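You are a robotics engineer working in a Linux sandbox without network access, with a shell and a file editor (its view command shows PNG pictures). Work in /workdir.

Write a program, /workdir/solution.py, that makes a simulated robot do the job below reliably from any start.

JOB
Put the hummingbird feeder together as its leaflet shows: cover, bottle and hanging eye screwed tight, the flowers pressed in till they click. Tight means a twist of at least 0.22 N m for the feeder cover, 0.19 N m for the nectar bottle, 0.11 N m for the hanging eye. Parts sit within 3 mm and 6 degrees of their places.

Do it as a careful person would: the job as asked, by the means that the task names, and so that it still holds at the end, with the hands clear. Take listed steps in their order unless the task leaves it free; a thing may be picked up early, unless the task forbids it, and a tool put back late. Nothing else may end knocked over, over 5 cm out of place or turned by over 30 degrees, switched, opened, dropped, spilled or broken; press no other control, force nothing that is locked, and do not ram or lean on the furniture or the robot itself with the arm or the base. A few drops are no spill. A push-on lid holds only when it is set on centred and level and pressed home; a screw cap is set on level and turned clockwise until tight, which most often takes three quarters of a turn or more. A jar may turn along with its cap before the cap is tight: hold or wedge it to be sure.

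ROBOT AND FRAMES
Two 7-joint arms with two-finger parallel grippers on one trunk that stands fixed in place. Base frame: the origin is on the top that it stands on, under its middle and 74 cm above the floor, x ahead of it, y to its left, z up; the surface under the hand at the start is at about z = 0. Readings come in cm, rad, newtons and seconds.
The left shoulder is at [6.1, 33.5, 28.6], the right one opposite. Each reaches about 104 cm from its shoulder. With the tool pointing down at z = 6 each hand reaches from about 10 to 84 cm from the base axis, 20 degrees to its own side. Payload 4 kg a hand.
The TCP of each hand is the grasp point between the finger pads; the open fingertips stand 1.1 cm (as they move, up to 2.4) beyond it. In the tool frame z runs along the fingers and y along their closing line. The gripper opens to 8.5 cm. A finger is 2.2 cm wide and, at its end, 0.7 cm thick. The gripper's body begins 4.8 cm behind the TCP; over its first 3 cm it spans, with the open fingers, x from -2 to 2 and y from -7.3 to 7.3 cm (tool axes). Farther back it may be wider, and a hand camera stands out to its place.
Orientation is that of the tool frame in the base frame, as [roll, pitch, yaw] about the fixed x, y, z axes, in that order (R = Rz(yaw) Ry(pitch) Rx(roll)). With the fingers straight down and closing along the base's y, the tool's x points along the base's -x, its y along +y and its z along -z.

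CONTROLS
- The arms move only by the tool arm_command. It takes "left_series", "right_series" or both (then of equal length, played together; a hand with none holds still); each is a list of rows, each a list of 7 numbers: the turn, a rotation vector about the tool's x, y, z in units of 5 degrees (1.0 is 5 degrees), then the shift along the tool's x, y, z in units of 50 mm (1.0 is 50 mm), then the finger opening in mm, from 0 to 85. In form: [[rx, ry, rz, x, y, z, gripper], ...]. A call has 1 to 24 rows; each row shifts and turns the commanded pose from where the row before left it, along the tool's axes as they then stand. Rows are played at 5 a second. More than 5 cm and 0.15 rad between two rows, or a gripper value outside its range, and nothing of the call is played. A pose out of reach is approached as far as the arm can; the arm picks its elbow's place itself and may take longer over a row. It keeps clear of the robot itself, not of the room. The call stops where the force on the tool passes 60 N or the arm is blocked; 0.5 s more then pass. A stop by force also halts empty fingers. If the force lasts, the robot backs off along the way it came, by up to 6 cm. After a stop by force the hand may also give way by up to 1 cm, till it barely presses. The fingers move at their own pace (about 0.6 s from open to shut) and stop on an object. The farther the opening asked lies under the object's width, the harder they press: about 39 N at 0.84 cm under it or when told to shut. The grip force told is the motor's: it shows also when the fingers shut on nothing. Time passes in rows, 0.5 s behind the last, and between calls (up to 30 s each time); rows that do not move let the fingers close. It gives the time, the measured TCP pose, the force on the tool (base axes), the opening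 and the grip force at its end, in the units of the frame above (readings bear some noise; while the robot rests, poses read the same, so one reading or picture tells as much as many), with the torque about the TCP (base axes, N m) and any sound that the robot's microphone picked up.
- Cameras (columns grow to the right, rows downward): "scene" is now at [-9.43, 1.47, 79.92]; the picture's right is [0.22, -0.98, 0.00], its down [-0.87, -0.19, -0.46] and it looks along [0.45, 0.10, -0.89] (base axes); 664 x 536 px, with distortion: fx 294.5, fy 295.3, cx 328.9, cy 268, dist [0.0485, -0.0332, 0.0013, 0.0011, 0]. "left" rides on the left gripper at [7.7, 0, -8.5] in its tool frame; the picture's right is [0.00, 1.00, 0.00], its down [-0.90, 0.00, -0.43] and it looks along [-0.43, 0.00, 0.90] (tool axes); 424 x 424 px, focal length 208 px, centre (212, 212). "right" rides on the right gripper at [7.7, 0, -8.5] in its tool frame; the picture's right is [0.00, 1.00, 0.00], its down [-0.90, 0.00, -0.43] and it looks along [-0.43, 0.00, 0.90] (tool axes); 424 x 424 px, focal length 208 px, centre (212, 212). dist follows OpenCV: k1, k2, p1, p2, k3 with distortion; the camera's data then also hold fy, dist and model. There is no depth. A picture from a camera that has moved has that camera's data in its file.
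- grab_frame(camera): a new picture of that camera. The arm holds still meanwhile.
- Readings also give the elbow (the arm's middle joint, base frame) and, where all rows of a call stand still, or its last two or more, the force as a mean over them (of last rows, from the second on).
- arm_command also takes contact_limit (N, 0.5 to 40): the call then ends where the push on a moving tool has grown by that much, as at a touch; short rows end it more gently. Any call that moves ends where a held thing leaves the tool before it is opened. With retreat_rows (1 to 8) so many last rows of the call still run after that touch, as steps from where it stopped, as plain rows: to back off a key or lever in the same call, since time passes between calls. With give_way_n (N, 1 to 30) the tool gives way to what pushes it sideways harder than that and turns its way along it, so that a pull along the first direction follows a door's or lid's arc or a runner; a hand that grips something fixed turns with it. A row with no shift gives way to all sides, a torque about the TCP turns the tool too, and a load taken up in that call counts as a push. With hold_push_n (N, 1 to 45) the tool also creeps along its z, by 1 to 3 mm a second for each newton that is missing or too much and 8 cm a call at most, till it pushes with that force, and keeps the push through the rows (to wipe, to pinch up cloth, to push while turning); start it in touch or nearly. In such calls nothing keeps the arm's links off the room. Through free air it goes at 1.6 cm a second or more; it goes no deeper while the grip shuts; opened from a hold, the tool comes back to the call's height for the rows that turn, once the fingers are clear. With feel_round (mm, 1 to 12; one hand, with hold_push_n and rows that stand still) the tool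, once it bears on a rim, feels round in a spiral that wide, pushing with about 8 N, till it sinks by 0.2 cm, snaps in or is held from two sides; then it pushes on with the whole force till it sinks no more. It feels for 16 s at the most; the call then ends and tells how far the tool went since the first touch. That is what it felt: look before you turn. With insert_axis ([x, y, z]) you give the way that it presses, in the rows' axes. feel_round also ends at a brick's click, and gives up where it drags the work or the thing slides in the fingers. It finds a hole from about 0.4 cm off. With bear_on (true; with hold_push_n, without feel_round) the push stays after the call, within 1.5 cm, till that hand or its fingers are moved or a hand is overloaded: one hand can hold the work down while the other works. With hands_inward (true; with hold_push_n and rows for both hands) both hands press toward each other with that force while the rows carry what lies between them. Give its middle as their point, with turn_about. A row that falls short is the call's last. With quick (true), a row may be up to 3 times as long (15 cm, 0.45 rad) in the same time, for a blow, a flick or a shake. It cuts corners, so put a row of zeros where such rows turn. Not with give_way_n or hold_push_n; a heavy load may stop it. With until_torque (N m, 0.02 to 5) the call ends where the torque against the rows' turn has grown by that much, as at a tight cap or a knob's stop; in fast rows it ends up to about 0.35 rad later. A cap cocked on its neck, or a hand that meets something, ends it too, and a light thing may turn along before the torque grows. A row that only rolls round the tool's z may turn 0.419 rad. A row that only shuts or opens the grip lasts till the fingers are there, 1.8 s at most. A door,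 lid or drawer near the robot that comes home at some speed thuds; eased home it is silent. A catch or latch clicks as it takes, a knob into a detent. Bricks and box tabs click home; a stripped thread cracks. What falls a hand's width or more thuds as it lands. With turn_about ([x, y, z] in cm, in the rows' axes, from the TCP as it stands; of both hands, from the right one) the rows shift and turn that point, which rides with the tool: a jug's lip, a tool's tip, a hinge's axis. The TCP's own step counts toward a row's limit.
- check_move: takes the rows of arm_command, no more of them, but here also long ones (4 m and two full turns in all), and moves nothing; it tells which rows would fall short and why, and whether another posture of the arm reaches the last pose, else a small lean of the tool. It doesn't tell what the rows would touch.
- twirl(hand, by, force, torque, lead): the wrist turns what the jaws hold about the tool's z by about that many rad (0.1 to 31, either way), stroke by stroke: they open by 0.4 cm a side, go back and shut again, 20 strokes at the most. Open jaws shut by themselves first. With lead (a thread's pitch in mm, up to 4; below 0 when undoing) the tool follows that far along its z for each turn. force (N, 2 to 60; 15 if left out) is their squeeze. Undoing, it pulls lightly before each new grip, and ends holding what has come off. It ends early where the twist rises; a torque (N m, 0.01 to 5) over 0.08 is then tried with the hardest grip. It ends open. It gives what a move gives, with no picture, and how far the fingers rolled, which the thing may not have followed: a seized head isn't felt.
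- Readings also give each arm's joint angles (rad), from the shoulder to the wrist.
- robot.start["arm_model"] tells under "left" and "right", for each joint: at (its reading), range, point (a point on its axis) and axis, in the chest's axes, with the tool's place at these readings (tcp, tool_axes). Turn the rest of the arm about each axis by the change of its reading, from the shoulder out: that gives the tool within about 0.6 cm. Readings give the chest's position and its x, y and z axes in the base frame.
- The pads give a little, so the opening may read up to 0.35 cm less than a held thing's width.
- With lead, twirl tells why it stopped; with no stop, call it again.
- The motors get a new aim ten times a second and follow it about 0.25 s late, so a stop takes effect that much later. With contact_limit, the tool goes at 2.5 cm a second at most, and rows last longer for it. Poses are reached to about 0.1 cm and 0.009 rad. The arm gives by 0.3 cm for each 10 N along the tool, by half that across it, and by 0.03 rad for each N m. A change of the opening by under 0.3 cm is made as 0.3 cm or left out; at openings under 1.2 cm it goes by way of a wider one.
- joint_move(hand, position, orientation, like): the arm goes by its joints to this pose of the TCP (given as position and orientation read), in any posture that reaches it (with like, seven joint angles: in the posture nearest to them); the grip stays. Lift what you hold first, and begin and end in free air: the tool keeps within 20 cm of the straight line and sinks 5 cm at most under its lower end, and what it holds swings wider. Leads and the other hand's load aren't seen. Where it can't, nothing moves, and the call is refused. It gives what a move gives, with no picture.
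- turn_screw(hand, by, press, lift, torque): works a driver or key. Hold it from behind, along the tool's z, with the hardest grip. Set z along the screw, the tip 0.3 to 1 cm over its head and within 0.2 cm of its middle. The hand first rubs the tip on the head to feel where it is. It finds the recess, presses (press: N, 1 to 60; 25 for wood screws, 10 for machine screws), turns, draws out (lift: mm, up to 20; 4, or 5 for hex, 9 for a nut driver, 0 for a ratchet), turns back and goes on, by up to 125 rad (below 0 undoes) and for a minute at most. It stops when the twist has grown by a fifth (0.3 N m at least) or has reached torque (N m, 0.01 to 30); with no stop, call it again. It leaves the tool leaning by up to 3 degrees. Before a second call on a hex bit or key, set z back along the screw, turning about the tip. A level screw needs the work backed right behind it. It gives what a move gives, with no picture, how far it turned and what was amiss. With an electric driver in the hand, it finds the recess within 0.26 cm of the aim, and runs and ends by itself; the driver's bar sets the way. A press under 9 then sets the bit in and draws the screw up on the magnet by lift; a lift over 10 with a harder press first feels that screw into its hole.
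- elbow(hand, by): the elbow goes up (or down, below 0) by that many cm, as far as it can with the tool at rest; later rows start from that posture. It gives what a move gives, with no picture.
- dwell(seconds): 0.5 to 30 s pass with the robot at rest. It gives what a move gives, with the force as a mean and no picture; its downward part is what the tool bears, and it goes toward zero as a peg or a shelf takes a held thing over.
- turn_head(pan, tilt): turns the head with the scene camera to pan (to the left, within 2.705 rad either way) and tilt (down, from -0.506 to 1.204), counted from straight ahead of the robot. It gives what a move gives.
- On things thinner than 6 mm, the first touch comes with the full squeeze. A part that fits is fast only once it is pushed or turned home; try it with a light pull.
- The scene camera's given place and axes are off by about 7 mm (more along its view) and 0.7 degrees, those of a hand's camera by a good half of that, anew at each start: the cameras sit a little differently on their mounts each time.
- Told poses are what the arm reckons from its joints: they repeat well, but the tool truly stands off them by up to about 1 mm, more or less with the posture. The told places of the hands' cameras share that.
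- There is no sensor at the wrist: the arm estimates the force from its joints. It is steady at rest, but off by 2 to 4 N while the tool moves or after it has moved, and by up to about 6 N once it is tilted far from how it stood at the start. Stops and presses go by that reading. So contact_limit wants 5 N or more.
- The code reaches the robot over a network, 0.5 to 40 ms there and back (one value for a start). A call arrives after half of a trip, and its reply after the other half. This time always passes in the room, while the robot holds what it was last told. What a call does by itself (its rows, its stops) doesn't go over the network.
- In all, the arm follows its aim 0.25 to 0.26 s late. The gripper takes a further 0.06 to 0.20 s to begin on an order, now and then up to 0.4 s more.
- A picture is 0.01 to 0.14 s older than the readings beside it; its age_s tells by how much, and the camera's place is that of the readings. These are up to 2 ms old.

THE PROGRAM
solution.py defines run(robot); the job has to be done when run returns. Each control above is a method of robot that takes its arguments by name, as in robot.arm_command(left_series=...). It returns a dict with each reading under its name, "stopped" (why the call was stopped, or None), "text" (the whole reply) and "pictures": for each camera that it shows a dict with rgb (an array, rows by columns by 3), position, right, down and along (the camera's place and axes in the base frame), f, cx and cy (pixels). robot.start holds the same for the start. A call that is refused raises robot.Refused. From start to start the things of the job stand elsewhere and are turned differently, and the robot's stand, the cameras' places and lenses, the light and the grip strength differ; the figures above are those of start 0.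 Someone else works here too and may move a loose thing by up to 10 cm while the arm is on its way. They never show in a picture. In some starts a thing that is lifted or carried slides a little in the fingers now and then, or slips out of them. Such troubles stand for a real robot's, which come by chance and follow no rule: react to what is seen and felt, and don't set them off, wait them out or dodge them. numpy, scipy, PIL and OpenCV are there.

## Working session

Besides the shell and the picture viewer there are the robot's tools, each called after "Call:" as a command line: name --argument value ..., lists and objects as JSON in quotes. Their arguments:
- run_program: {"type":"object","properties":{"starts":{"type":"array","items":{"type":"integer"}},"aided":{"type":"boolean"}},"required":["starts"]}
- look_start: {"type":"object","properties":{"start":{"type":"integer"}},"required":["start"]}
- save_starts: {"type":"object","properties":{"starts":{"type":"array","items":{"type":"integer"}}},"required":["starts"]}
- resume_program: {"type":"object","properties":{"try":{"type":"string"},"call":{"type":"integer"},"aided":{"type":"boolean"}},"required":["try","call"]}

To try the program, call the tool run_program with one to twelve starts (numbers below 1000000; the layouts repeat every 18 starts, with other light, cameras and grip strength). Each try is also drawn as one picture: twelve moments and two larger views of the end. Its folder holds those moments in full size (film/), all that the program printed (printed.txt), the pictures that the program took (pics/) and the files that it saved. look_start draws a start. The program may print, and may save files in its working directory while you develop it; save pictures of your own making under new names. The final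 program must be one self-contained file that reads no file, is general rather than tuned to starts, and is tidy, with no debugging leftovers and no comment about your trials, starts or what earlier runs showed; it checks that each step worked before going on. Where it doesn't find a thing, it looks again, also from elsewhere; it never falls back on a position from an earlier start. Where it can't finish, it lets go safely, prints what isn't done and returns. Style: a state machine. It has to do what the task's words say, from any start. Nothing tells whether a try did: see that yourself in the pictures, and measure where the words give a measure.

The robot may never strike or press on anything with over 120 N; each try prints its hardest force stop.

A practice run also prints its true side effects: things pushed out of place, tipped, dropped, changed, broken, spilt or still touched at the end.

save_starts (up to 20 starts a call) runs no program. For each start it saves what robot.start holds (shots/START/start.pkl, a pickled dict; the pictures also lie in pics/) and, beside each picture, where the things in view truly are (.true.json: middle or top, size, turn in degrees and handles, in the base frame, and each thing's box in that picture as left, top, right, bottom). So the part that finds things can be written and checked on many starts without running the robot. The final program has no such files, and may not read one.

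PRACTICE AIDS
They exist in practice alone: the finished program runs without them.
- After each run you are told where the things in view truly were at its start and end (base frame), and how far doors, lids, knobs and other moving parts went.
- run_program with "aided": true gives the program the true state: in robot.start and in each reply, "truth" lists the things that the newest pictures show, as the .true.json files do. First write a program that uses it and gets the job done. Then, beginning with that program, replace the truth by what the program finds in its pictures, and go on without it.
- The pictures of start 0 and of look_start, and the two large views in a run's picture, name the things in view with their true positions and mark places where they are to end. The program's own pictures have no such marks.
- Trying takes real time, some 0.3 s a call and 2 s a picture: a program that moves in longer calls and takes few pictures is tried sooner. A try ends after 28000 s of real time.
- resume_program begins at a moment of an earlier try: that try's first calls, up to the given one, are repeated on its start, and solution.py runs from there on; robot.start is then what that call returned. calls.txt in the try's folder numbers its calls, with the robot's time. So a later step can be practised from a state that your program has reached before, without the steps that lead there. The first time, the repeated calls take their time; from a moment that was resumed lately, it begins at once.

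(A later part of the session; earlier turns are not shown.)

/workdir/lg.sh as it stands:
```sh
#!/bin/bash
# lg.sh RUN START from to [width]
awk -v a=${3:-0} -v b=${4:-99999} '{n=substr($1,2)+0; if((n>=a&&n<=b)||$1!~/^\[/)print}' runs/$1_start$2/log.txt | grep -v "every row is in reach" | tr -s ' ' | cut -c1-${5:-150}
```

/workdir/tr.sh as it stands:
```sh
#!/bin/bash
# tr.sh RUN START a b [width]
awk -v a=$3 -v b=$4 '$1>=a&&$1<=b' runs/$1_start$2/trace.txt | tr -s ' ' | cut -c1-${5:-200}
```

View /workdir/tmp/a.png

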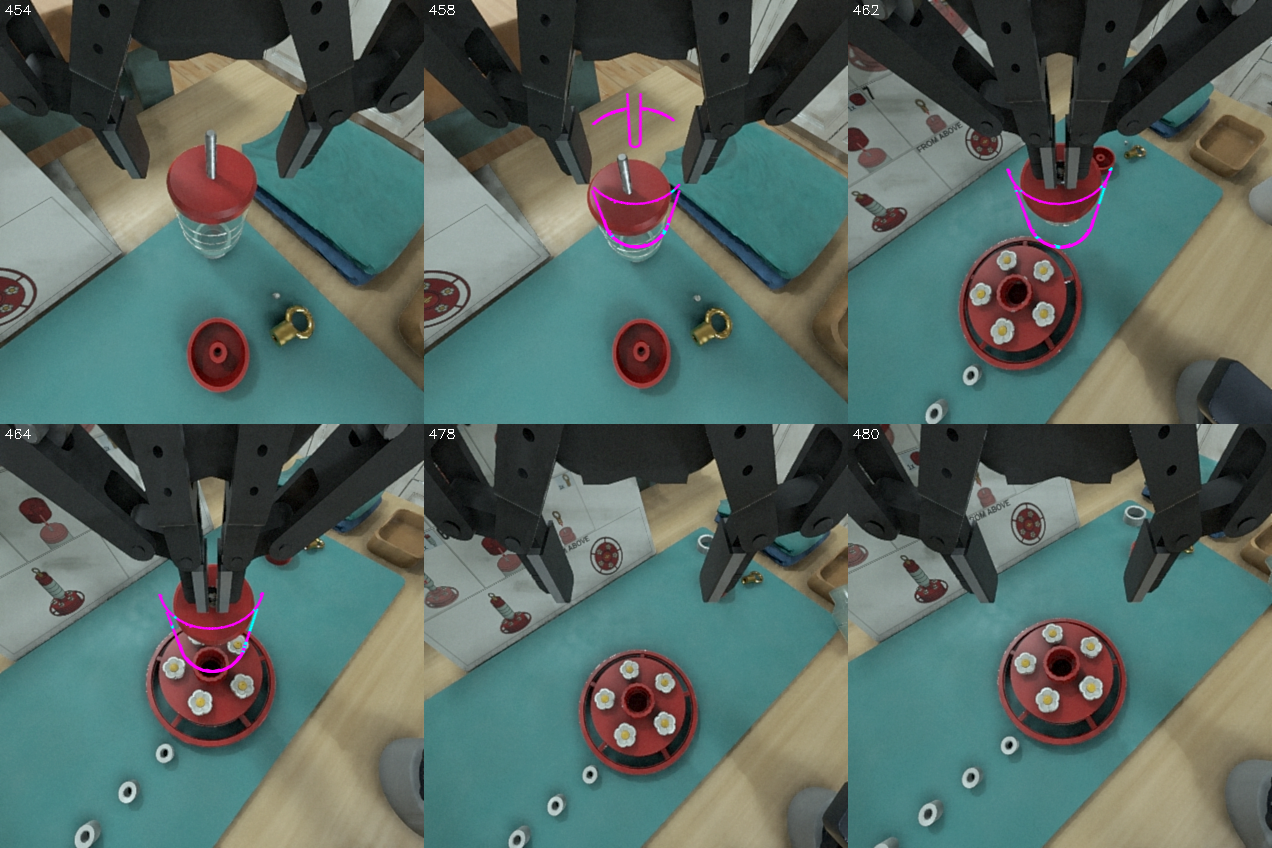

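```bash
cd /workdir && ./lg.sh 039 106 262 282 250 | grep -v "stock" | head -20; ./tr.sh 039 106 272 279 260; echo; ./lg.sh 039 101 395 1200 170 | grep -v "stock\|push \|seen feeder\|room" | head -75
```

```text
[263 442s] plan right flower tilt 0.00 h 1.98 cost 0.88 tool z [-0.68 0.29 -0.67] to feeder
[263 442s] seen flower [13.51 32.96 1.2 ] lean 0 moved 2.30 score 0.65
[263 442s] seen flower [13.51 32.96 1.2 ] lean 0 moved 0.00 score 0.65
[267 445s] plan right flower tilt 0.80 h 1.98 cost 2.13 tool z [-0.68 0.23 -0.7 ] to feeder
[267 445s] seen flower [13.52 32.96 1.2 ] lean 0 moved 0.01 score 0.69
[269 447s] seen flower [13.5 32.98 1.2 ] lean 0 moved 0.03 score 0.71
[277 455s] gap 2.44
[278 456s] ! right hand out of reach, approached as far as the arm can: row 1 (row 1: the arm would meet the robot's body; short by 1.2 cm and 0.0 rad)
[278 456s] setback: the right arm did not arrive: None
[278 456s] step: recover
[279 456s] ! right hand out of reach, approached as far as the arm can: row 1 (row 1: the arm would meet the robot's body; short by 1.5 cm and 0.0 rad)
[280 457s] ! right hand out of reach, approached as far as the arm can: row 1 (row 1: the arm would meet the robot's body; short by 1.5 cm and 0.0 rad)
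272 450.7 arm_c r n1 sum [ 0.37 0.06 0.14 -0.06 -0.01 0.03] g37 {} p[14.49 32.55 3.84] o[ 3.13 -0.8 2.82] F[ 1.8 -1.2 4.3] T[ 0.01 -0.2 -0.21] gap 3.64 Q[ 0.81 1.38 -0.88 0.94 0.07 1.08 1.68]
273 451.4 arm_c r n1 sum [ 0.26 0.04 0.1 0.07 0.06 -0.02] g37 {} p[14.44 32.69 3.92] o[-3.13 -0.8 2.81] F[ 1.4 -2.5 3.3] T[ 0.21 -0.21 -0.35] gap 3.64 Q[ 0.81 1.38 -0.88 0.92 0.07 1.1 1.67]
274 452.1 arm_c r n1 sum [-0.04 -0.03 -0.19 -0.01 -0.01 -0.02] g37 {} p[14.48 32.67 3.91] o[-3.13 -0.8 2.82] F[ 0.6 -1.2 3.6] T[-0.02 -0.34 -0.21] gap 3.64 Q[ 0.82 1.38 -0.88 0.9 0.07 1.12 1.68]
275 453.0 arm_c r n1 sum [-0.28 -0.03 -0.01 0.01 -0.01 -0. ] g37 {} p[14.54 32.69 3.93] o[ 3.14 -0.8 2.82] F[ 0.5 -1.5 3.4] T[ 0.08 -0.35 -0.28] gap 3.64 Q[ 0.81 1.38 -0.88 0.92 0.07 1.1 1.68]
276 453.7 arm_c r n1 sum [ 0.02 0.03 0.03 0.02 -0.03 0.02] g37 {} p[14.51 32.66 3.96] o[ 3.14 -0.8 2.82] F[ 1.1 -1.7 3.6] T[ 0.08 -0.32 -0.25] gap 3.64 Q[ 0.81 1.38 -0.88 0.92 0.07 1.09 1.68]
277 454.8 arm_c r n1 sum [0. 0. 0. 0. 0. 0.] g0 {} p[14.51 32.66 3.96] o[ 3.14 -0.8 2.82] F[ 0.9 -1.6 3.9] T[ 0.04 -0.34 -0.26] gap 2.44 Q[ 0.81 1.38 -0.88 0.92 0.07 1.09 1.68]
278 455.5 arm_c r n4 sum [ 0. 0. 0. 3.58 0.01 -3.49] g0 {} p[14.52 32.65 4.07] o[ 3.14 -0.8 2.82] F[ 0.8 -1.6 3.3] T[ 0.1 -0.31 -0.25] gap 2.44 Q[ 0.81 1.38 -0.88 0.92 0.07 1.1 1.67]
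279 456.2 arm_c r n2 sum [ 0. 0. 0. 2.15 0. -2.09] g0 {} p[14.52 32.65 4.07] o[ 3.14 -0.8 2.82] F[ 1. -1.5 3.4] T[ 0.08 -0.32 -0.25] gap 2.44 Q[ 0.81 1.38 -0.88 0.92 0.07 1.1 1.67]

[395 613s] pressed [0.17] at [0.02 0.02 0.04] tool z [-0.23 -0.16 -0.96]
[397 616s] step: set the bottle in
[397 616s] seen bottle [ 46.22 -18.93 3.6 ] lean 90 moved 0.00 score 0.39
[401 624s] plan right nectar bottle tilt -1.33 h 8.20 cost 1.75 tool z [-0.22 0.11 -0.97] to feeder
[401 624s] seen bottle [ 46.29 -18.86 3.72] lean 92 moved 0.23 score 0.59
[403 626s] seen bottle [ 46.3 -18.86 3.77] lean 92 moved 0.08 score 0.65
[413 635s] gap 5.59
[415 636s] held bottle [ 46.28 -18.91 8.06] lean 91 ch [-0.03 -0.03 0.08] 0.6d 
[421 650s] held bottle [35.56 -0.86 21.32] lean 0 ch [ 0.08 0.03 -0.14] 0.5d 
[423 652s] held bottle [26.23 8.65 16.65] lean 1 ch [ 0.15 -0.04 -0.23] 0.9d 
[606 801s] lowered [1.56, 1.56, 1.55, 1.56, 1.55, 1.56, 1.55, 1.58, 1.53, 1.58, 1.53, 1.54, 1.55, 1.55, 1.56, 1.59, 1.52, 1.56, 1.56, 1.57, 1.51, 1.58, 1.58, 1.56, 1.55, 
[606 801s] setback: the nectar bottle does not go into its seat
[606 801s] step: recover
[614 813s] held bottle [ 42.41 -20.15 15.19] lean 1 ch [ 0.07 -0.06 0.03] 0.5d 
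[614 813s] seen holder [ 42.44 -24.36 1.65] lean 0 moved 0.23 score 0.26
[616 815s] held bottle [ 42.44 -24.44 12.25] lean 1 ch [0.02 0.06 0.27] 1.3d 
[616 815s] seen holder [ 42.42 -24.23 1.67] lean 0 moved 0.15 score 0.17
[729 908s] lowered [1.83, 1.84, 1.8, 1.87, 1.85, 1.83, 1.84, 1.84, 1.81, 1.84, 1.82, 1.83, 1.85, 1.63, 1.87, 1.87, 1.68, 1.84, 1.87, 1.86, 0.28] at [-0.24 0.72 0.28] tool
[733 912s] step: look the table over
[763 958s] on feeder bottle [26.57 8.71 13.88] lean 2 share 0.01
[763 958s] read ['perch ring', 'feeder cover'] {2: True, 3: True, 0: True, 4: True, 1: True}
[791 1011s] step: set the bottle in
[791 1011s] seen bottle [ 42.32 -24.14 9.25] lean 0 moved 0.00 score 0.67
[795 1014s] plan right nectar bottle tilt 0.00 h 12.65 cost 0.03 tool z [-0. -0.01 -1. ] to feeder
[795 1014s] seen bottle [ 42.36 -24.13 9.26] lean 0 moved 0.06 score 0.65
[797 1016s] seen bottle [ 42.37 -24.14 9.23] lean 0 moved 0.04 score 0.70
[799 1019s] gap 5.69
[801 1021s] held bottle [ 42.38 -24.14 13.41] lean 1 ch [ 0.07 0.05 -0.07] 0.6d 
[805 1025s] held bottle [34.41 8.48 20.27] lean 0 ch [ 0.05 -0.03 -0.01] 0.1d 
[807 1027s] held bottle [26.3 8.49 16.73] lean 0 ch [-0.03 0.02 -0.01] 0.1d 
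[813 1033s] lowered [0.05] at [0.02 0.02 0.05] tool z [ 0. -0.01 -1. ]
[815 1035s] step: screw the bottle tight
[819 1037s] plan right nectar bottle tilt 0.00 h 12.65 cost 0.02 tool z [-0.01 -0. -1. ] to
[822 1040s] on feeder bottle [26.47 8.53 13.78] lean 0 share 0.91
[826 1045s] gap 5.71
[863 1122s] turned 2.54
[870 1130s] on feeder bottle [26.51 8.86 13.15] lean 0 share 0.87
[870 1130s] step: put the ant moat over the stud
[870 1130s] seen moat [ 33.83 -17.28 1.97] lean 0 moved 0.00 score 0.92
[880 1157s] plan left ant moat tilt 0.00 h 1.50 cost 0.26 tool z [-0. 0. -1.] to feeder
[880 1157s] seen moat [ 33.89 -17.3 2. ] lean 0 moved 0.08 score 0.94
[882 1159s] seen moat [ 33.88 -17.3 1.97] lean 0 moved 0.04 score 0.81
[892 1168s] gap 5.21
[894 1169s] held moat [ 33.9 -17.38 6.12] lean 0 ch [ 0.07 -0.04 0. ] 0.5d 
[900 1176s] held moat [29.4 6. 27.07] lean 0 ch [ 0. -0.02 -0. ] 0.0d 
[902 1177s] held moat [26.5 8.8 24.09] lean 0 ch [-0.02 -0.03 -0.01] 0.1d 
[909 1186s] lowered [-0.01] at [-0. -0.06 -0.01] tool z [-0.01 0. -1. ]
[919 1198s] on feeder moat [26.5 8.82 18.98] lean 1 share 0.80
[919 1198s] step: set the hanging eye on
[919 1198s] seen eye [ 47.23 -23.76 3.39] lean 34 moved 0.00 score 0.68
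[925 1214s] seen eye [ 48.66 -26.4 1.01] lean 97 moved 6.92 score 0.76
[934 1251s] plan right hanging eye tilt 1.57 h 0.80 cost 3.40 tool z [-0.17 0.12 -0.98] to spot
[934 1251s] seen eye [ 48.56 -26.43 0.71] lean 101 moved 0.48 score 0.55
[936 1254s] seen eye [ 48.55 -26.4 0.71] lean 101 moved 0.11 score 0.51
[936 1254s] seen eye [ 48.55 -26.4 0.71] lean 101 moved 0.00 score 0.51
[942 1269s] seen eye [ 48.59 -26.39 0.7 ] lean 101 moved 0.09 score 0.61
[946 1289s] plan right hanging eye tilt -1.76 h 0.80 cost 3.72 tool z [-0.25 0.03 -0.97] to spot
[946 1289s] seen eye [ 48.6 -26.38 0.71] lean 101 moved 0.13 score 0.57
[948 1291s] seen eye [ 48.65 -26.37 0.87] lean 93 moved 0.43 score 0.62
[948 1291s] seen eye [ 48.65 -26.37 0.87] lean 93 moved 0.00 score 0.62
[957 1326s] plan left hanging eye tilt 1.76 h 2.33 cost 5.86 tool z [ 0.72 -0.21 -0.66] to spot
[957 1326s] seen eye [ 48.53 -26.4 0.96] lean 95 moved 0.32 score 0.53
[959 1327s] seen eye [ 48.5 -26.33 1. ] lean 97 moved 0.16 score 0.50
[962 1332s] gap 4.61
[964 1333s] held eye [ 48.79 -26.48 7.22] lean 96 ch [ 0.61 0.06 -0.01] 2.7d 
[978 1354s] lowered [-0.07] at [ 0.05 -0.06 -0.07] tool z [ 0.04 0.01 -1. ]
[980 1357s] seen eye [ 24.94 -18.19 1.76] lean 101 moved 0.00 score 0.00
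[984 1362s] plan left hanging eye tilt -1.57 h 0.80 cost 2.36 tool z [ 0.17 0.1 -0.98] to feeder
[984 1362s] seen eye [ 24.5 -17.13 1.6 ] lean 101 moved 1.21 score 0.80
[984 1362s] seen eye [ 24.5 -17.13 1.6 ] lean 101 moved 0.00 score 0.80
[988 1365s] plan left hanging eye tilt -1.57 h 0.80 cost 2.15 tool z [ 0.18 0.05 -0.98] to feeder
[988 1365s] seen eye [ 24.48 -17.14 1.6 ] lean 101 moved 0.04 score 0.82
[990 1366s] seen eye [ 24.46 -17.12 1.6 ] lean 101 moved 0.04 score 0.78
[1004 1378s] gap 1.61
[1006 1380s] held eye [ 24.31 -17.17 6.91] lean 100 ch [-0.06 0. -0.01] 1.0d 
```

```bash
cd /workdir; ls; wc -l src/*; cat src/b_motion.py
```

```text
bf.py
bh.py
bm.py
bmf.sh
build.py
dbg.py
dev.py
e.py
ed.py
kin0.py
last.sh
lg.sh
lib0.py
lib1.py
m2.py
mk.sh
mkx.py
mont.py
nw.py
pics
runs
shots
solution.py
src
start0
t1.py
t10.py
t11.py
t12.py
t13.py
t14.py
t2.py
t3.py
t4.py
t5.py
t6.py
t7.py
t8.py
t9.py
tmp
tools.py
tr.sh
u1.py
u10.py
u11.py
u12.py
u13.py
u14.py
u15.py
u16.py
u2.py
u20.py
u21.py
u22.py
u23.py
u24.py
u25.py
u26.py
u27.py
u28.py
u29.py
u3.py
u30.py
u31.py
u32.py
u33.py
u34.py
u4.py
u5.py
u6.py
u7.py
u8.py
u9.py
vis0.py
vt.py
vu.py
   113 src/a_head.py
   407 src/b_motion.py
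   277 src/c_vision.py
   306 src/d_finding.py
   260 src/e_scene.py
   473 src/f_hands.py
   255 src/g_job.py
  2091 total
# ---------------------------------------------------------------- the robot's body and the room

NO_LOAD = np.empty((0, 4))
BASE_BERTH = 11.4
WIDE_BERTH, NARROW_BERTH = 1.5, 0.5
RISES = 0, 3, 7, 12, 18, 26


def finger_tip(gap):
    """How far the fingertips stand beyond the TCP at this opening."""
    return np.sqrt(5.715 ** 2 - (gap / 2 - 0.55) ** 2) - 3.255


def finger_spheres(gap):
    """Rows of x, y, z, radius in the tool frame that fill the two pads."""
    tip, y = finger_tip(gap), gap / 2
    one = [(x, y + dy, tip, 0.0) for x in (-1.1, 0.0, 1.1) for dy in (0.0, 0.7)]
    one += [(x, y + 0.62, tip - back, 0.62) for x in (-0.5, 0.5) for back in (1.0, 2.0, 3.2)]
    return np.vstack([one, np.array(one) * [1, -1, 1, 1]])


def hand_spheres(gap):
    """The same for the knuckles, the gripper's body, the cameras and the wrist."""
    side = [(0, gap / 2 + 1.9, finger_tip(gap) - 4.8, 1.3), (0, gap / 4 + 3.3, -6.5, 1.5),
            (0, 2, -6.8, 2), (0, 1.5, -9, 2.5), (-5.2, 1.5, -9.3, 0.9), (-5.2, 1.5, -11, 0.9),
            (8.9, 0.6, -9.3, 0.9), (7, 0.6, -9.2, 0.9), (8.9, 0.6, -11, 0.9), (6.5, 3.3, -15.3, 1.7)]
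    middle = [(0, 0, -12, 3.8), (5, 0, -13, 2.5), (0, 0, -17, 4.2), (0, 0, -22, 4.4), (0, 0, -27, 4.8)]
    return np.vstack([side, np.array(side) * [1, -1, 1, 1], middle])


class Chain:
    """Kinematics of one arm; every method takes a batch of postures or poses."""

    def __init__(self, model, origin, axes):
        chest = np.array(axes, float).T
        self.home = np.array(model['at'])
        self.low, self.high = np.array(model['range']).T
        self.points = np.array(model['point']) @ chest.T + origin
        self.axes = unit(np.array(model['axis']) @ chest.T)
        self.skew = np.array([np.cross(np.eye(3), axis) for axis in self.axes])
        self.tool = Pose(chest @ model['tcp'] + origin, chest @ np.array(model['tool_axes']).T)

    def forward(self, q):
        """TCP places, tool axes, and a point on and the direction of every joint's axis."""
        q = np.atleast_2d(q)
        R, shift = np.tile(np.eye(3), (len(q), 1, 1)), np.zeros((len(q), 3))
        points, axes = np.empty((2, len(q), 7, 3))
        for j, skew in enumerate(self.skew):
            points[:, j], axes[:, j] = R @ self.points[j] + shift, R @ self.axes[j]
            angle = (q[:, j] - self.home[j])[:, None, None]
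            R = R @ (np.eye(3) + np.sin(angle) * skew + (1 - np.cos(angle)) * (skew @ skew))
            shift = points[:, j] - R @ self.points[j]
        return R @ self.tool.p + shift, R @ self.tool.R, points, axes

    def step(self, q, p, R, drift=0.0, damping=1e-5):
        """Least change of the joints toward the poses (as the arm itself does it), and the miss before it."""
        tcp, tool, points, axes = self.forward(q)
        miss = np.hstack([(p - tcp) / 100, rotvec(R @ tool.transpose(0, 2, 1))])
        Jt = np.concatenate([np.cross(axes, tcp[:, None] - points) / 100, axes], 2)
        J = Jt.transpose(0, 2, 1)
        drift = np.broadcast_to(drift, q.shape)[..., None]
        change = (Jt @ np.linalg.solve(J @ Jt + damping * np.eye(6), miss[..., None] - J @ drift) + drift)[..., 0]
        return change / np.maximum(1, np.abs(change).max(1, keepdims=True) / 0.4), np.linalg.norm(miss, axis=1)

    def solve(self, p, R):
        """Postures with the elbow high and the joints off their ends; NaN where a pose is out of reach."""
        q = np.tile(vec(0, 0.6, 0, 1.7, 0, 0.9, 0), (len(p), 1))
        q[:, 0] = bearing(p - 31 * R[:, :, 2] - self.points[0]) * np.sign(self.axes[0, 2])
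        for k in range(50):
            drift = np.maximum(self.low + 0.5 - q, 0) - np.maximum(q - self.high + 0.5, 0)
            drift[:, 2] -= 0.3 * q[:, 2]
            change, miss = self.step(q, p, R, drift * (k < 42), 1e-3)
            q = wrap(q + change)
            q[:, 1::2] = np.clip(q[:, 1::2], self.low[1::2], self.high[1::2])
        return np.where(miss[:, None] < 2e-3, q, np.nan)

    def follow(self, q, path):
        """The postures that the arm takes when it runs through `path` from the posture q."""
        q, postures = np.atleast_2d(q), np.full((len(path), 7), np.nan)
        for k, pose in enumerate(path):
            for _ in range(3):
                change, miss = self.step(q, pose.p[None], pose.R[None])
                q = q + change
            if not miss[0] < 2e-3 or (q < self.low - 0.02).any() or (q > self.high + 0.02).any():
                break
            postures[k] = q[0]
        return postures

    def slack(self, q):
        """Least way that a joint has left to its end, or to a stretched elbow or wrist."""
        ends = np.minimum(q - self.low, self.high - q).min(-1)
        return np.nan_to_num(np.minimum(ends, np.abs(q[..., [3, 5]]).min(-1) - 0.25), nan=-1.0)

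    def link_spheres(self, q):
        """Spheres along the upper arm and the forearm, in the base frame."""
        _, _, points, _ = self.forward(q)
        shoulder, elbow, wrist = points[:, 1:2], points[:, 3:4], points[:, 5:6]
        share = np.linspace(0.25, 1, 5)[None, :, None]
        centres = np.hstack([shoulder + (elbow - shoulder) * share, elbow + (wrist - elbow) * share])
        return np.concatenate([centres, np.full(centres.shape[:2] + (1,), 5.3)], 2)


def spheres_at(spheres, p, R):
    """Tool-frame spheres carried to a batch of poses."""
    centres = spheres[:, :3] @ R.transpose(0, 2, 1) + p[:, None]
    return np.concatenate([centres, np.broadcast_to(spheres[:, 3:], centres.shape[:2] + (1,))], 2)


def block(centre, top, half=(0.0, 0.0), radius=0.0):
    """An obstacle that stands on the table: a box with rounded corners, or a cylinder."""
    return (centre[0], centre[1], half[0], half[1], radius, top)


def clearance(spheres, blocks):
    """Least gap between each set of spheres and the blocks or the table."""
    blocks = np.array(blocks)
    centre, radius = spheres[..., None, :3], spheres[..., None, 3]
    outside = np.abs(centre[..., :2] - blocks[:, :2]) - blocks[:, 2:4]
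    beside = np.linalg.norm(np.maximum(outside, 0), axis=-1) + np.minimum(outside.max(-1), 0) - blocks[:, 4]
    above = centre[..., 2] - blocks[:, 5]
    inside = np.minimum(np.maximum(2 * beside, above), 0)
    gap = np.hypot(np.maximum(beside, 0), np.maximum(above, 0)) + inside - radius
    return np.minimum(gap.min(-1), spheres[..., 2] - spheres[..., 3] - TABLE_TOP).min(-1)


def is_direct(places):
    """Whether a way keeps as near to the straight line and as high as a move by the joints has to."""
    straight = np.linspace(places[0], places[-1], len(places))
    astray = np.linalg.norm(places[:, None] - straight, axis=-1).min(1)
    return astray.max() < 17 and places[:, 2].min() > straight[:, 2].min() - 4


class Link:
    """The connection to the robot; keeps the newest readings and counts the clicks that are heard."""

    def __init__(self, robot):
        self.robot, self.last, self.clicks = robot, robot.start, 0

    def call(self, control, **arguments):
        try:
            reply = getattr(self.robot, control)(**arguments)
        except self.robot.Refused as refusal:
            raise Refusal(f'{control} was refused: {refusal}')
        if 'left_position' in reply:
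            self.last = reply
        self.clicks += any(row.startswith('heard') and 'snap' in row for row in reply['text'].splitlines())
        return reply


class Arm:
    """One arm with its gripper and camera. All moves start from the measured pose."""

    def __init__(self, link, side, obstacles):
        start, outward = link.last, 1 if side == 'left' else -1
        self.link, self.side, self.obstacles = link, side, obstacles
        self.chain = Chain(start['arm_model'][side], start['chest position'], start['chest axes'])
        self.parking = Pose(vec(23, 58 * outward, 32), tool_axes(np.pi + 0.3 * outward))
        self.parked_posture = self.chain.solve(self.parking.p[None], self.parking.R[None])[0]
        self.camera = Camera()
        self.other = None
        self.opening = 8.5
        self.load = NO_LOAD

    def reading(self, name):
        return np.array(self.link.last[f'{self.side}_{name}'], float)

    @property
    def pose(self):
        return Pose(self.reading('position'), Rotation.from_euler('xyz', self.reading('orientation')).as_matrix())

    @property
    def joints(self):
        return self.reading('joint angles')

    @property
    def gap(self):
        return float(self.reading('finger_gap'))

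    @property
    def is_parked(self):
        return np.linalg.norm(self.pose.p - self.parking.p) < 3

    def look(self):
        picture = self.link.call('grab_frame', camera=self.side)['pictures'][self.side]
        return View(picture, self.camera, self.pose, self.gap)

    # ---- moves

    def rows(self, path):
        steps = [before.inverse() @ pose for before, pose in zip([self.pose, *path], path)]
        rows = [[*np.degrees(rotvec(step.R)) / 5, *step.p / 5, self.opening * 10] for step in steps]
        return np.round(rows, 5).tolist()

    def can_play(self, path):
        """Asks the robot whether it would get through the poses."""
        rows = self.rows(path[::-int(np.ceil(len(path) / 24))][::-1])
        reply = self.link.call('check_move', **{self.side + '_series': rows})
        return f'{self.side} hand would fall short' not in reply

    def play(self, path, **options):
        """Runs through the poses; returns the reply to the last call."""
        rows = self.rows(path)
        for first in range(0, len(rows), 24):
            reply = self.link.call('arm_command', **{self.side + '_series': rows[first:first + 24]}, **options)
            if reply['stopped'] or 'hand out of reach' in reply['text']:
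                break
        if len(self.load) and self.gap < 0.2:
            raise Setback('the part slipped out of the fingers')
        return reply

    def run(self, path):
        """A move through free air, which has to arrive."""
        reply = self.play(path)
        if not reply['stopped'] and 0.6 < np.linalg.norm(self.pose.p - path[-1].p) < 3:
            reply = self.play(line(self.pose, path[-1]))
        if reply['stopped'] or np.linalg.norm(self.pose.p - path[-1].p) > 1.2:
            raise Setback(f'the {self.side} arm did not arrive: {reply["stopped"]}')

    def go(self, goal, step=2.5):
        self.run(line(self.pose, goal, step))

    def shift(self, by, step=2.5):
        self.go(self.pose.moved(by), step)

    def settle(self, goal, tolerance=0.04):
        """Goes to a near goal and works off what friction in the joints leaves of the way."""
        for gain in (1, 1, 0.7, 0.5, 0.5, 0.5):
            here = self.pose
            miss = np.r_[goal.p - here.p, rotvec(goal.R @ here.R.T)]
            if np.linalg.norm(miss * [1, 1, 0.5, 4, 4, 4]) < tolerance:
                break
            self.go(nudged(here, gain * miss), 1.5)
        if np.linalg.norm(goal.p - self.pose.p) > 0.4:
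            raise Setback(f'the {self.side} arm is held up')

    def touch(self, goal, force=6.0, step=0.25):
        """Moves slowly toward the goal until the tool meets something; tells whether it did."""
        return bool(self.play(line(self.pose, goal, step), contact_limit=force)['stopped'])

    def hold_still(self, rows, **options):
        return self.play([self.pose] * rows, **options)

    def ease_off(self):
        """Takes back what the arm has given under a downward push."""
        force = max(self.reading('ft_force')[2] - 1, 0)
        self.play([self.pose.moved(UP * force * (0.015 + 0.013 * self.pose.axis[2] ** 2))])

    def push(self, force, **options):
        """Pushes straight down with this force, then lets up."""
        self.hold_still(10, hold_push_n=force, insert_axis=np.round(-self.pose.R[2], 4).tolist(), **options)
        self.ease_off()

    def set_opening(self, opening):
        self.opening = opening
        self.hold_still(1)

    def roll_path(self, angle):
        here, count = self.pose, int(np.ceil(abs(angle) / 0.3))
        return [here.turned(here.axis * angle * k / count) for k in range(1, count + 1)]

    def roll_to(self, angle, place):
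        """Rolls by the angle and ends upright at the place, which it makes for while the joints are in motion."""
        last = 0.5 * np.sign(angle)
        self.run(self.roll_path(angle - last))
        self.go(Pose(place, tool_axes(bearing(self.pose.R[:, 0]) - last)))

    def roll_room(self, angle, blocks):
        """How much of a roll round the tool's axis the joints and the things about allow."""
        postures = self.chain.follow(self.joints, [self.pose, *self.roll_path(angle)])
        slack, gaps = self.chain.slack(postures), self.gaps(postures, blocks)
        free = (slack > min(0.15, slack[0])) & (gaps > np.minimum(0, gaps[:, :1] - 0.15)).all(0)
        return angle * np.cumprod(free[1:]).mean()

    # ---- planning

    def gaps(self, q, blocks, gap=None, load=None, other_q=None):
        """Per posture, how clear the fingers, the hand and the links are of things, and the arm of the other arm
        and of both bases; the bulky parts are given a wider berth."""
        gap = max(self.gap, self.opening) if gap is None else gap
        load = self.load if load is None else load
        other_q = self.other.joints if other_q is None else other_q
        q = np.nan_to_num(np.atleast_2d(q))
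        p, R, _, _ = self.chain.forward(q)
        fingers = spheres_at(np.vstack([finger_spheres(gap), load]), p, R)
        hand, links = spheres_at(hand_spheres(gap), p, R), self.chain.link_spheres(q)
        other_p, other_R, _, _ = self.other.chain.forward(other_q)
        other = np.hstack([spheres_at(hand_spheres(8.5), other_p, other_R), self.other.chain.link_spheres(other_q)])[0]
        body = np.hstack([hand, links])
        apart = np.linalg.norm(body[:, :, None, :3] - other[:, :3], axis=-1) - body[:, :, None, 3] - other[:, 3]
        trunk = [block(self.other.chain.points[0], 34, radius=5.5), block((0, 0), 80, radius=4)]
        own_base = block(self.chain.points[0], 34, radius=5.4)
        berth = np.min([flat_distance(p - 6 * R[:, :, 2], arm.chain.points[0]) for arm in (self, self.other)], 0)
        return np.array([clearance(fingers, blocks + trunk + [own_base]),
                         clearance(hand, blocks + trunk + [own_base]) - 0.4,
                         clearance(links, blocks + trunk) - 2, apart.min((1, 2)) - 2, berth - BASE_BERTH])

    def rate(self, poses, blocks, gap, load=NO_LOAD, margin=0.1):
        """For each pose a cost that is infinite where it can't be taken with this margin, the other arm parked."""
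        p, R = np.array([pose.p for pose in poses]), np.array([pose.R for pose in poses])
        cost = np.full(len(poses), np.inf)
        free = clearance(spheres_at(np.vstack([finger_spheres(gap), hand_spheres(gap)]), p, R), blocks) > margin
        if free.any():
            q = self.chain.solve(p[free], R[free])
            slack, room = self.chain.slack(q), self.gaps(q, blocks, gap, load, self.other.parked_posture).min(0)
            effort = 2 * np.maximum(0.45 - slack, 0) + 0.3 * np.abs(q[:, 2]) + 2 * np.maximum(0.5 - room, 0)
            cost[free] = np.where((slack > 0.1 + margin / 3) & (room > margin), effort, np.inf)
        return cost

    def is_clear(self, postures, berth):
        """Whether a way gives things this berth, except as near as its ends lie."""
        room, (p, _, _, _) = self.gaps(postures, self.obstacles()), self.chain.forward(postures)
        ends = [room[:, [k]] + 0.2 * np.linalg.norm(p - p[k], axis=1) for k in (0, -1)]
        return bool((room >= np.minimum(berth, np.minimum(*ends) - 0.2)).all())

    def passable(self, postures, berth):
        """Whether a way is clear and the joints have slack all along it."""
        slack = self.chain.slack(postures)
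        return slack.min() >= min(0.04, slack[0] - 0.01) and self.is_clear(postures, berth)

    def swing(self, start, goal, twist):
        """Poses on an arc round the shoulder, along which the tool twists by about `twist` round the vertical."""
        quaternion = Rotation.from_matrix(goal.R @ start.R.T).as_quat()
        twist += wrap(2 * np.arctan2(quaternion[2], quaternion[3]) - twist)
        rest = rotvec(rot(-UP * twist) @ goal.R @ start.R.T)
        base = self.chain.points[0] * [1, 1, 0]
        a, b = start.p - base, goal.p - base
        sweep, radii = wrap(bearing(b) - bearing(a)), (np.hypot(*a[:2]), np.hypot(*b[:2]))
        length = np.linalg.norm([sweep * max(radii), radii[1] - radii[0], b[2] - a[2]])
        count = int(np.ceil(max(length / 3.5, np.hypot(twist, np.linalg.norm(rest) * 1.2) / 0.135, 1)))
        return [Pose(base + heading(bearing(a) + sweep * s) * np.interp(s, (0, 1), radii) + UP * (a + (b - a) * s),
                     rot(UP * twist * s) @ rot(rest * s) @ start.R) for s in np.arange(1, count + 1) / count]

    def exits(self, pose, q, level, berth):
        """Free ways from the pose up to a level: straight, or first back along the tool, or away from the shoulder
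        or toward it. Gives the poses and the postures of each, beginning with the given ones."""
        outward = heading(bearing(pose.p - self.chain.points[0]))
        aside = [16 * outward + 4 * UP] if flat_distance(pose.p, self.chain.points[0]) < 60 else [3 * UP - 8 * outward]
        for first in [0 * UP, 9 * outward + 2 * UP, -6 * pose.axis] + aside:
            path = [pose] + (line(pose, pose.moved(first), 3.0) if first.any() else [])
            if level > path[-1].p[2]:
                path += line(path[-1], path[-1].moved(UP * (level - path[-1].p[2])), 3.0)
            postures = np.vstack([q, self.chain.follow(q, path[1:])])
            if self.passable(postures, berth):
                yield path, postures

    def travel(self, goal, then=(), rises=(-np.inf, *RISES), berth=WIDE_BERTH):
        """Goes to the goal over a low free way, and arrives in a posture from which it can go on through `then`."""
        posture = self.chain.solve(goal.p[None], goal.R[None])[0]
        if np.isnan(posture).any():
            raise NoWay(f'the {self.side} arm does not reach there')
        start, onward, by_joints = self.pose, [pose for pair in zip([goal, *then], then) for pose in line(*pair)], []
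        for level in max(start.p[2], goal.p[2]) + np.array(rises):
            for (up, rising), (down, sinking) in product(self.exits(start, self.joints, level, berth),
                                                         self.exits(goal, posture, level, berth)):
                between = np.linspace(rising[-1], sinking[-1], 30)
                _, tools, _, _ = self.chain.forward(between)
                twist = rotvec(tools[1:] @ tools[:-1].transpose(0, 2, 1))[:, 2].sum()
                path = self.swing(up[-1], down[-1], twist) + down[-2::-1]
                postures = np.vstack([rising, self.chain.follow(rising[-1], path)])
                if (self.passable(postures, berth) and self.can_go_on(postures[-1], posture, onward)
                        and self.can_play(up[1:] + path)):
                    return self.run(up[1:] + path)
                by_joints.append((up, down, between, np.vstack([rising, between, sinking[::-1]])))
        for up, down, between, postures in by_joints:
            if self.is_clear(postures, berth) and self.can_play(up):
                self.run(up)
                if self.move_joints(between):
                    return self.run(down[::-1])
                return self.travel(goal, then, rises[3:], berth)
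        if berth > NARROW_BERTH:
            return self.travel(goal, then, rises, NARROW_BERTH)
        raise NoWay(f'no free way for the {self.side} arm')

    def move_joints(self, postures):
        """Goes through the postures by the joints, in legs that are about straight; tells whether the robot did."""
        places, tools, _, _ = self.chain.forward(postures)
        if len(postures) > 4 and not is_direct(places):
            half = len(postures) // 2
            return self.move_joints(postures[:half + 1]) and self.move_joints(postures[half:])
        try:
            self.link.call('joint_move', hand=self.side, position=places[-1].tolist(), like=postures[-1].tolist(),
                           orientation=Rotation.from_matrix(tools[-1]).as_euler('xyz').tolist())
        except Refusal:
            return False
        if np.linalg.norm(self.pose.p - places[-1]) > 1.2:
            raise Setback(f'the {self.side} arm did not arrive')
        return True

    def can_go_on(self, q, best, onward):
        """Whether the posture q serves about as well as the best one for the poses that follow."""
        postures = np.vstack([q, self.chain.follow(q, onward)])
        return (np.abs(q - best).max() < 0.9 and self.chain.slack(q) > min(0.25, self.chain.slack(best) - 0.05)
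                and self.chain.slack(postures).min() > 0.06
                and clearance(self.chain.link_spheres(postures), self.obstacles()).min() > 1)

    def straighten(self):
        """Brings the elbow, which wanders as the tool rolls, back to its best place if the way is clear."""
        best = self.chain.solve(self.pose.p[None], self.pose.R[None])[0]
        between = np.linspace(self.joints, best, 10)
        if 0.3 < np.abs(best - self.joints).max() < 1.5 and self.is_clear(between, WIDE_BERTH):
            self.move_joints(between)

    def park(self):
        if not self.is_parked:
            self.travel(self.parking)
```

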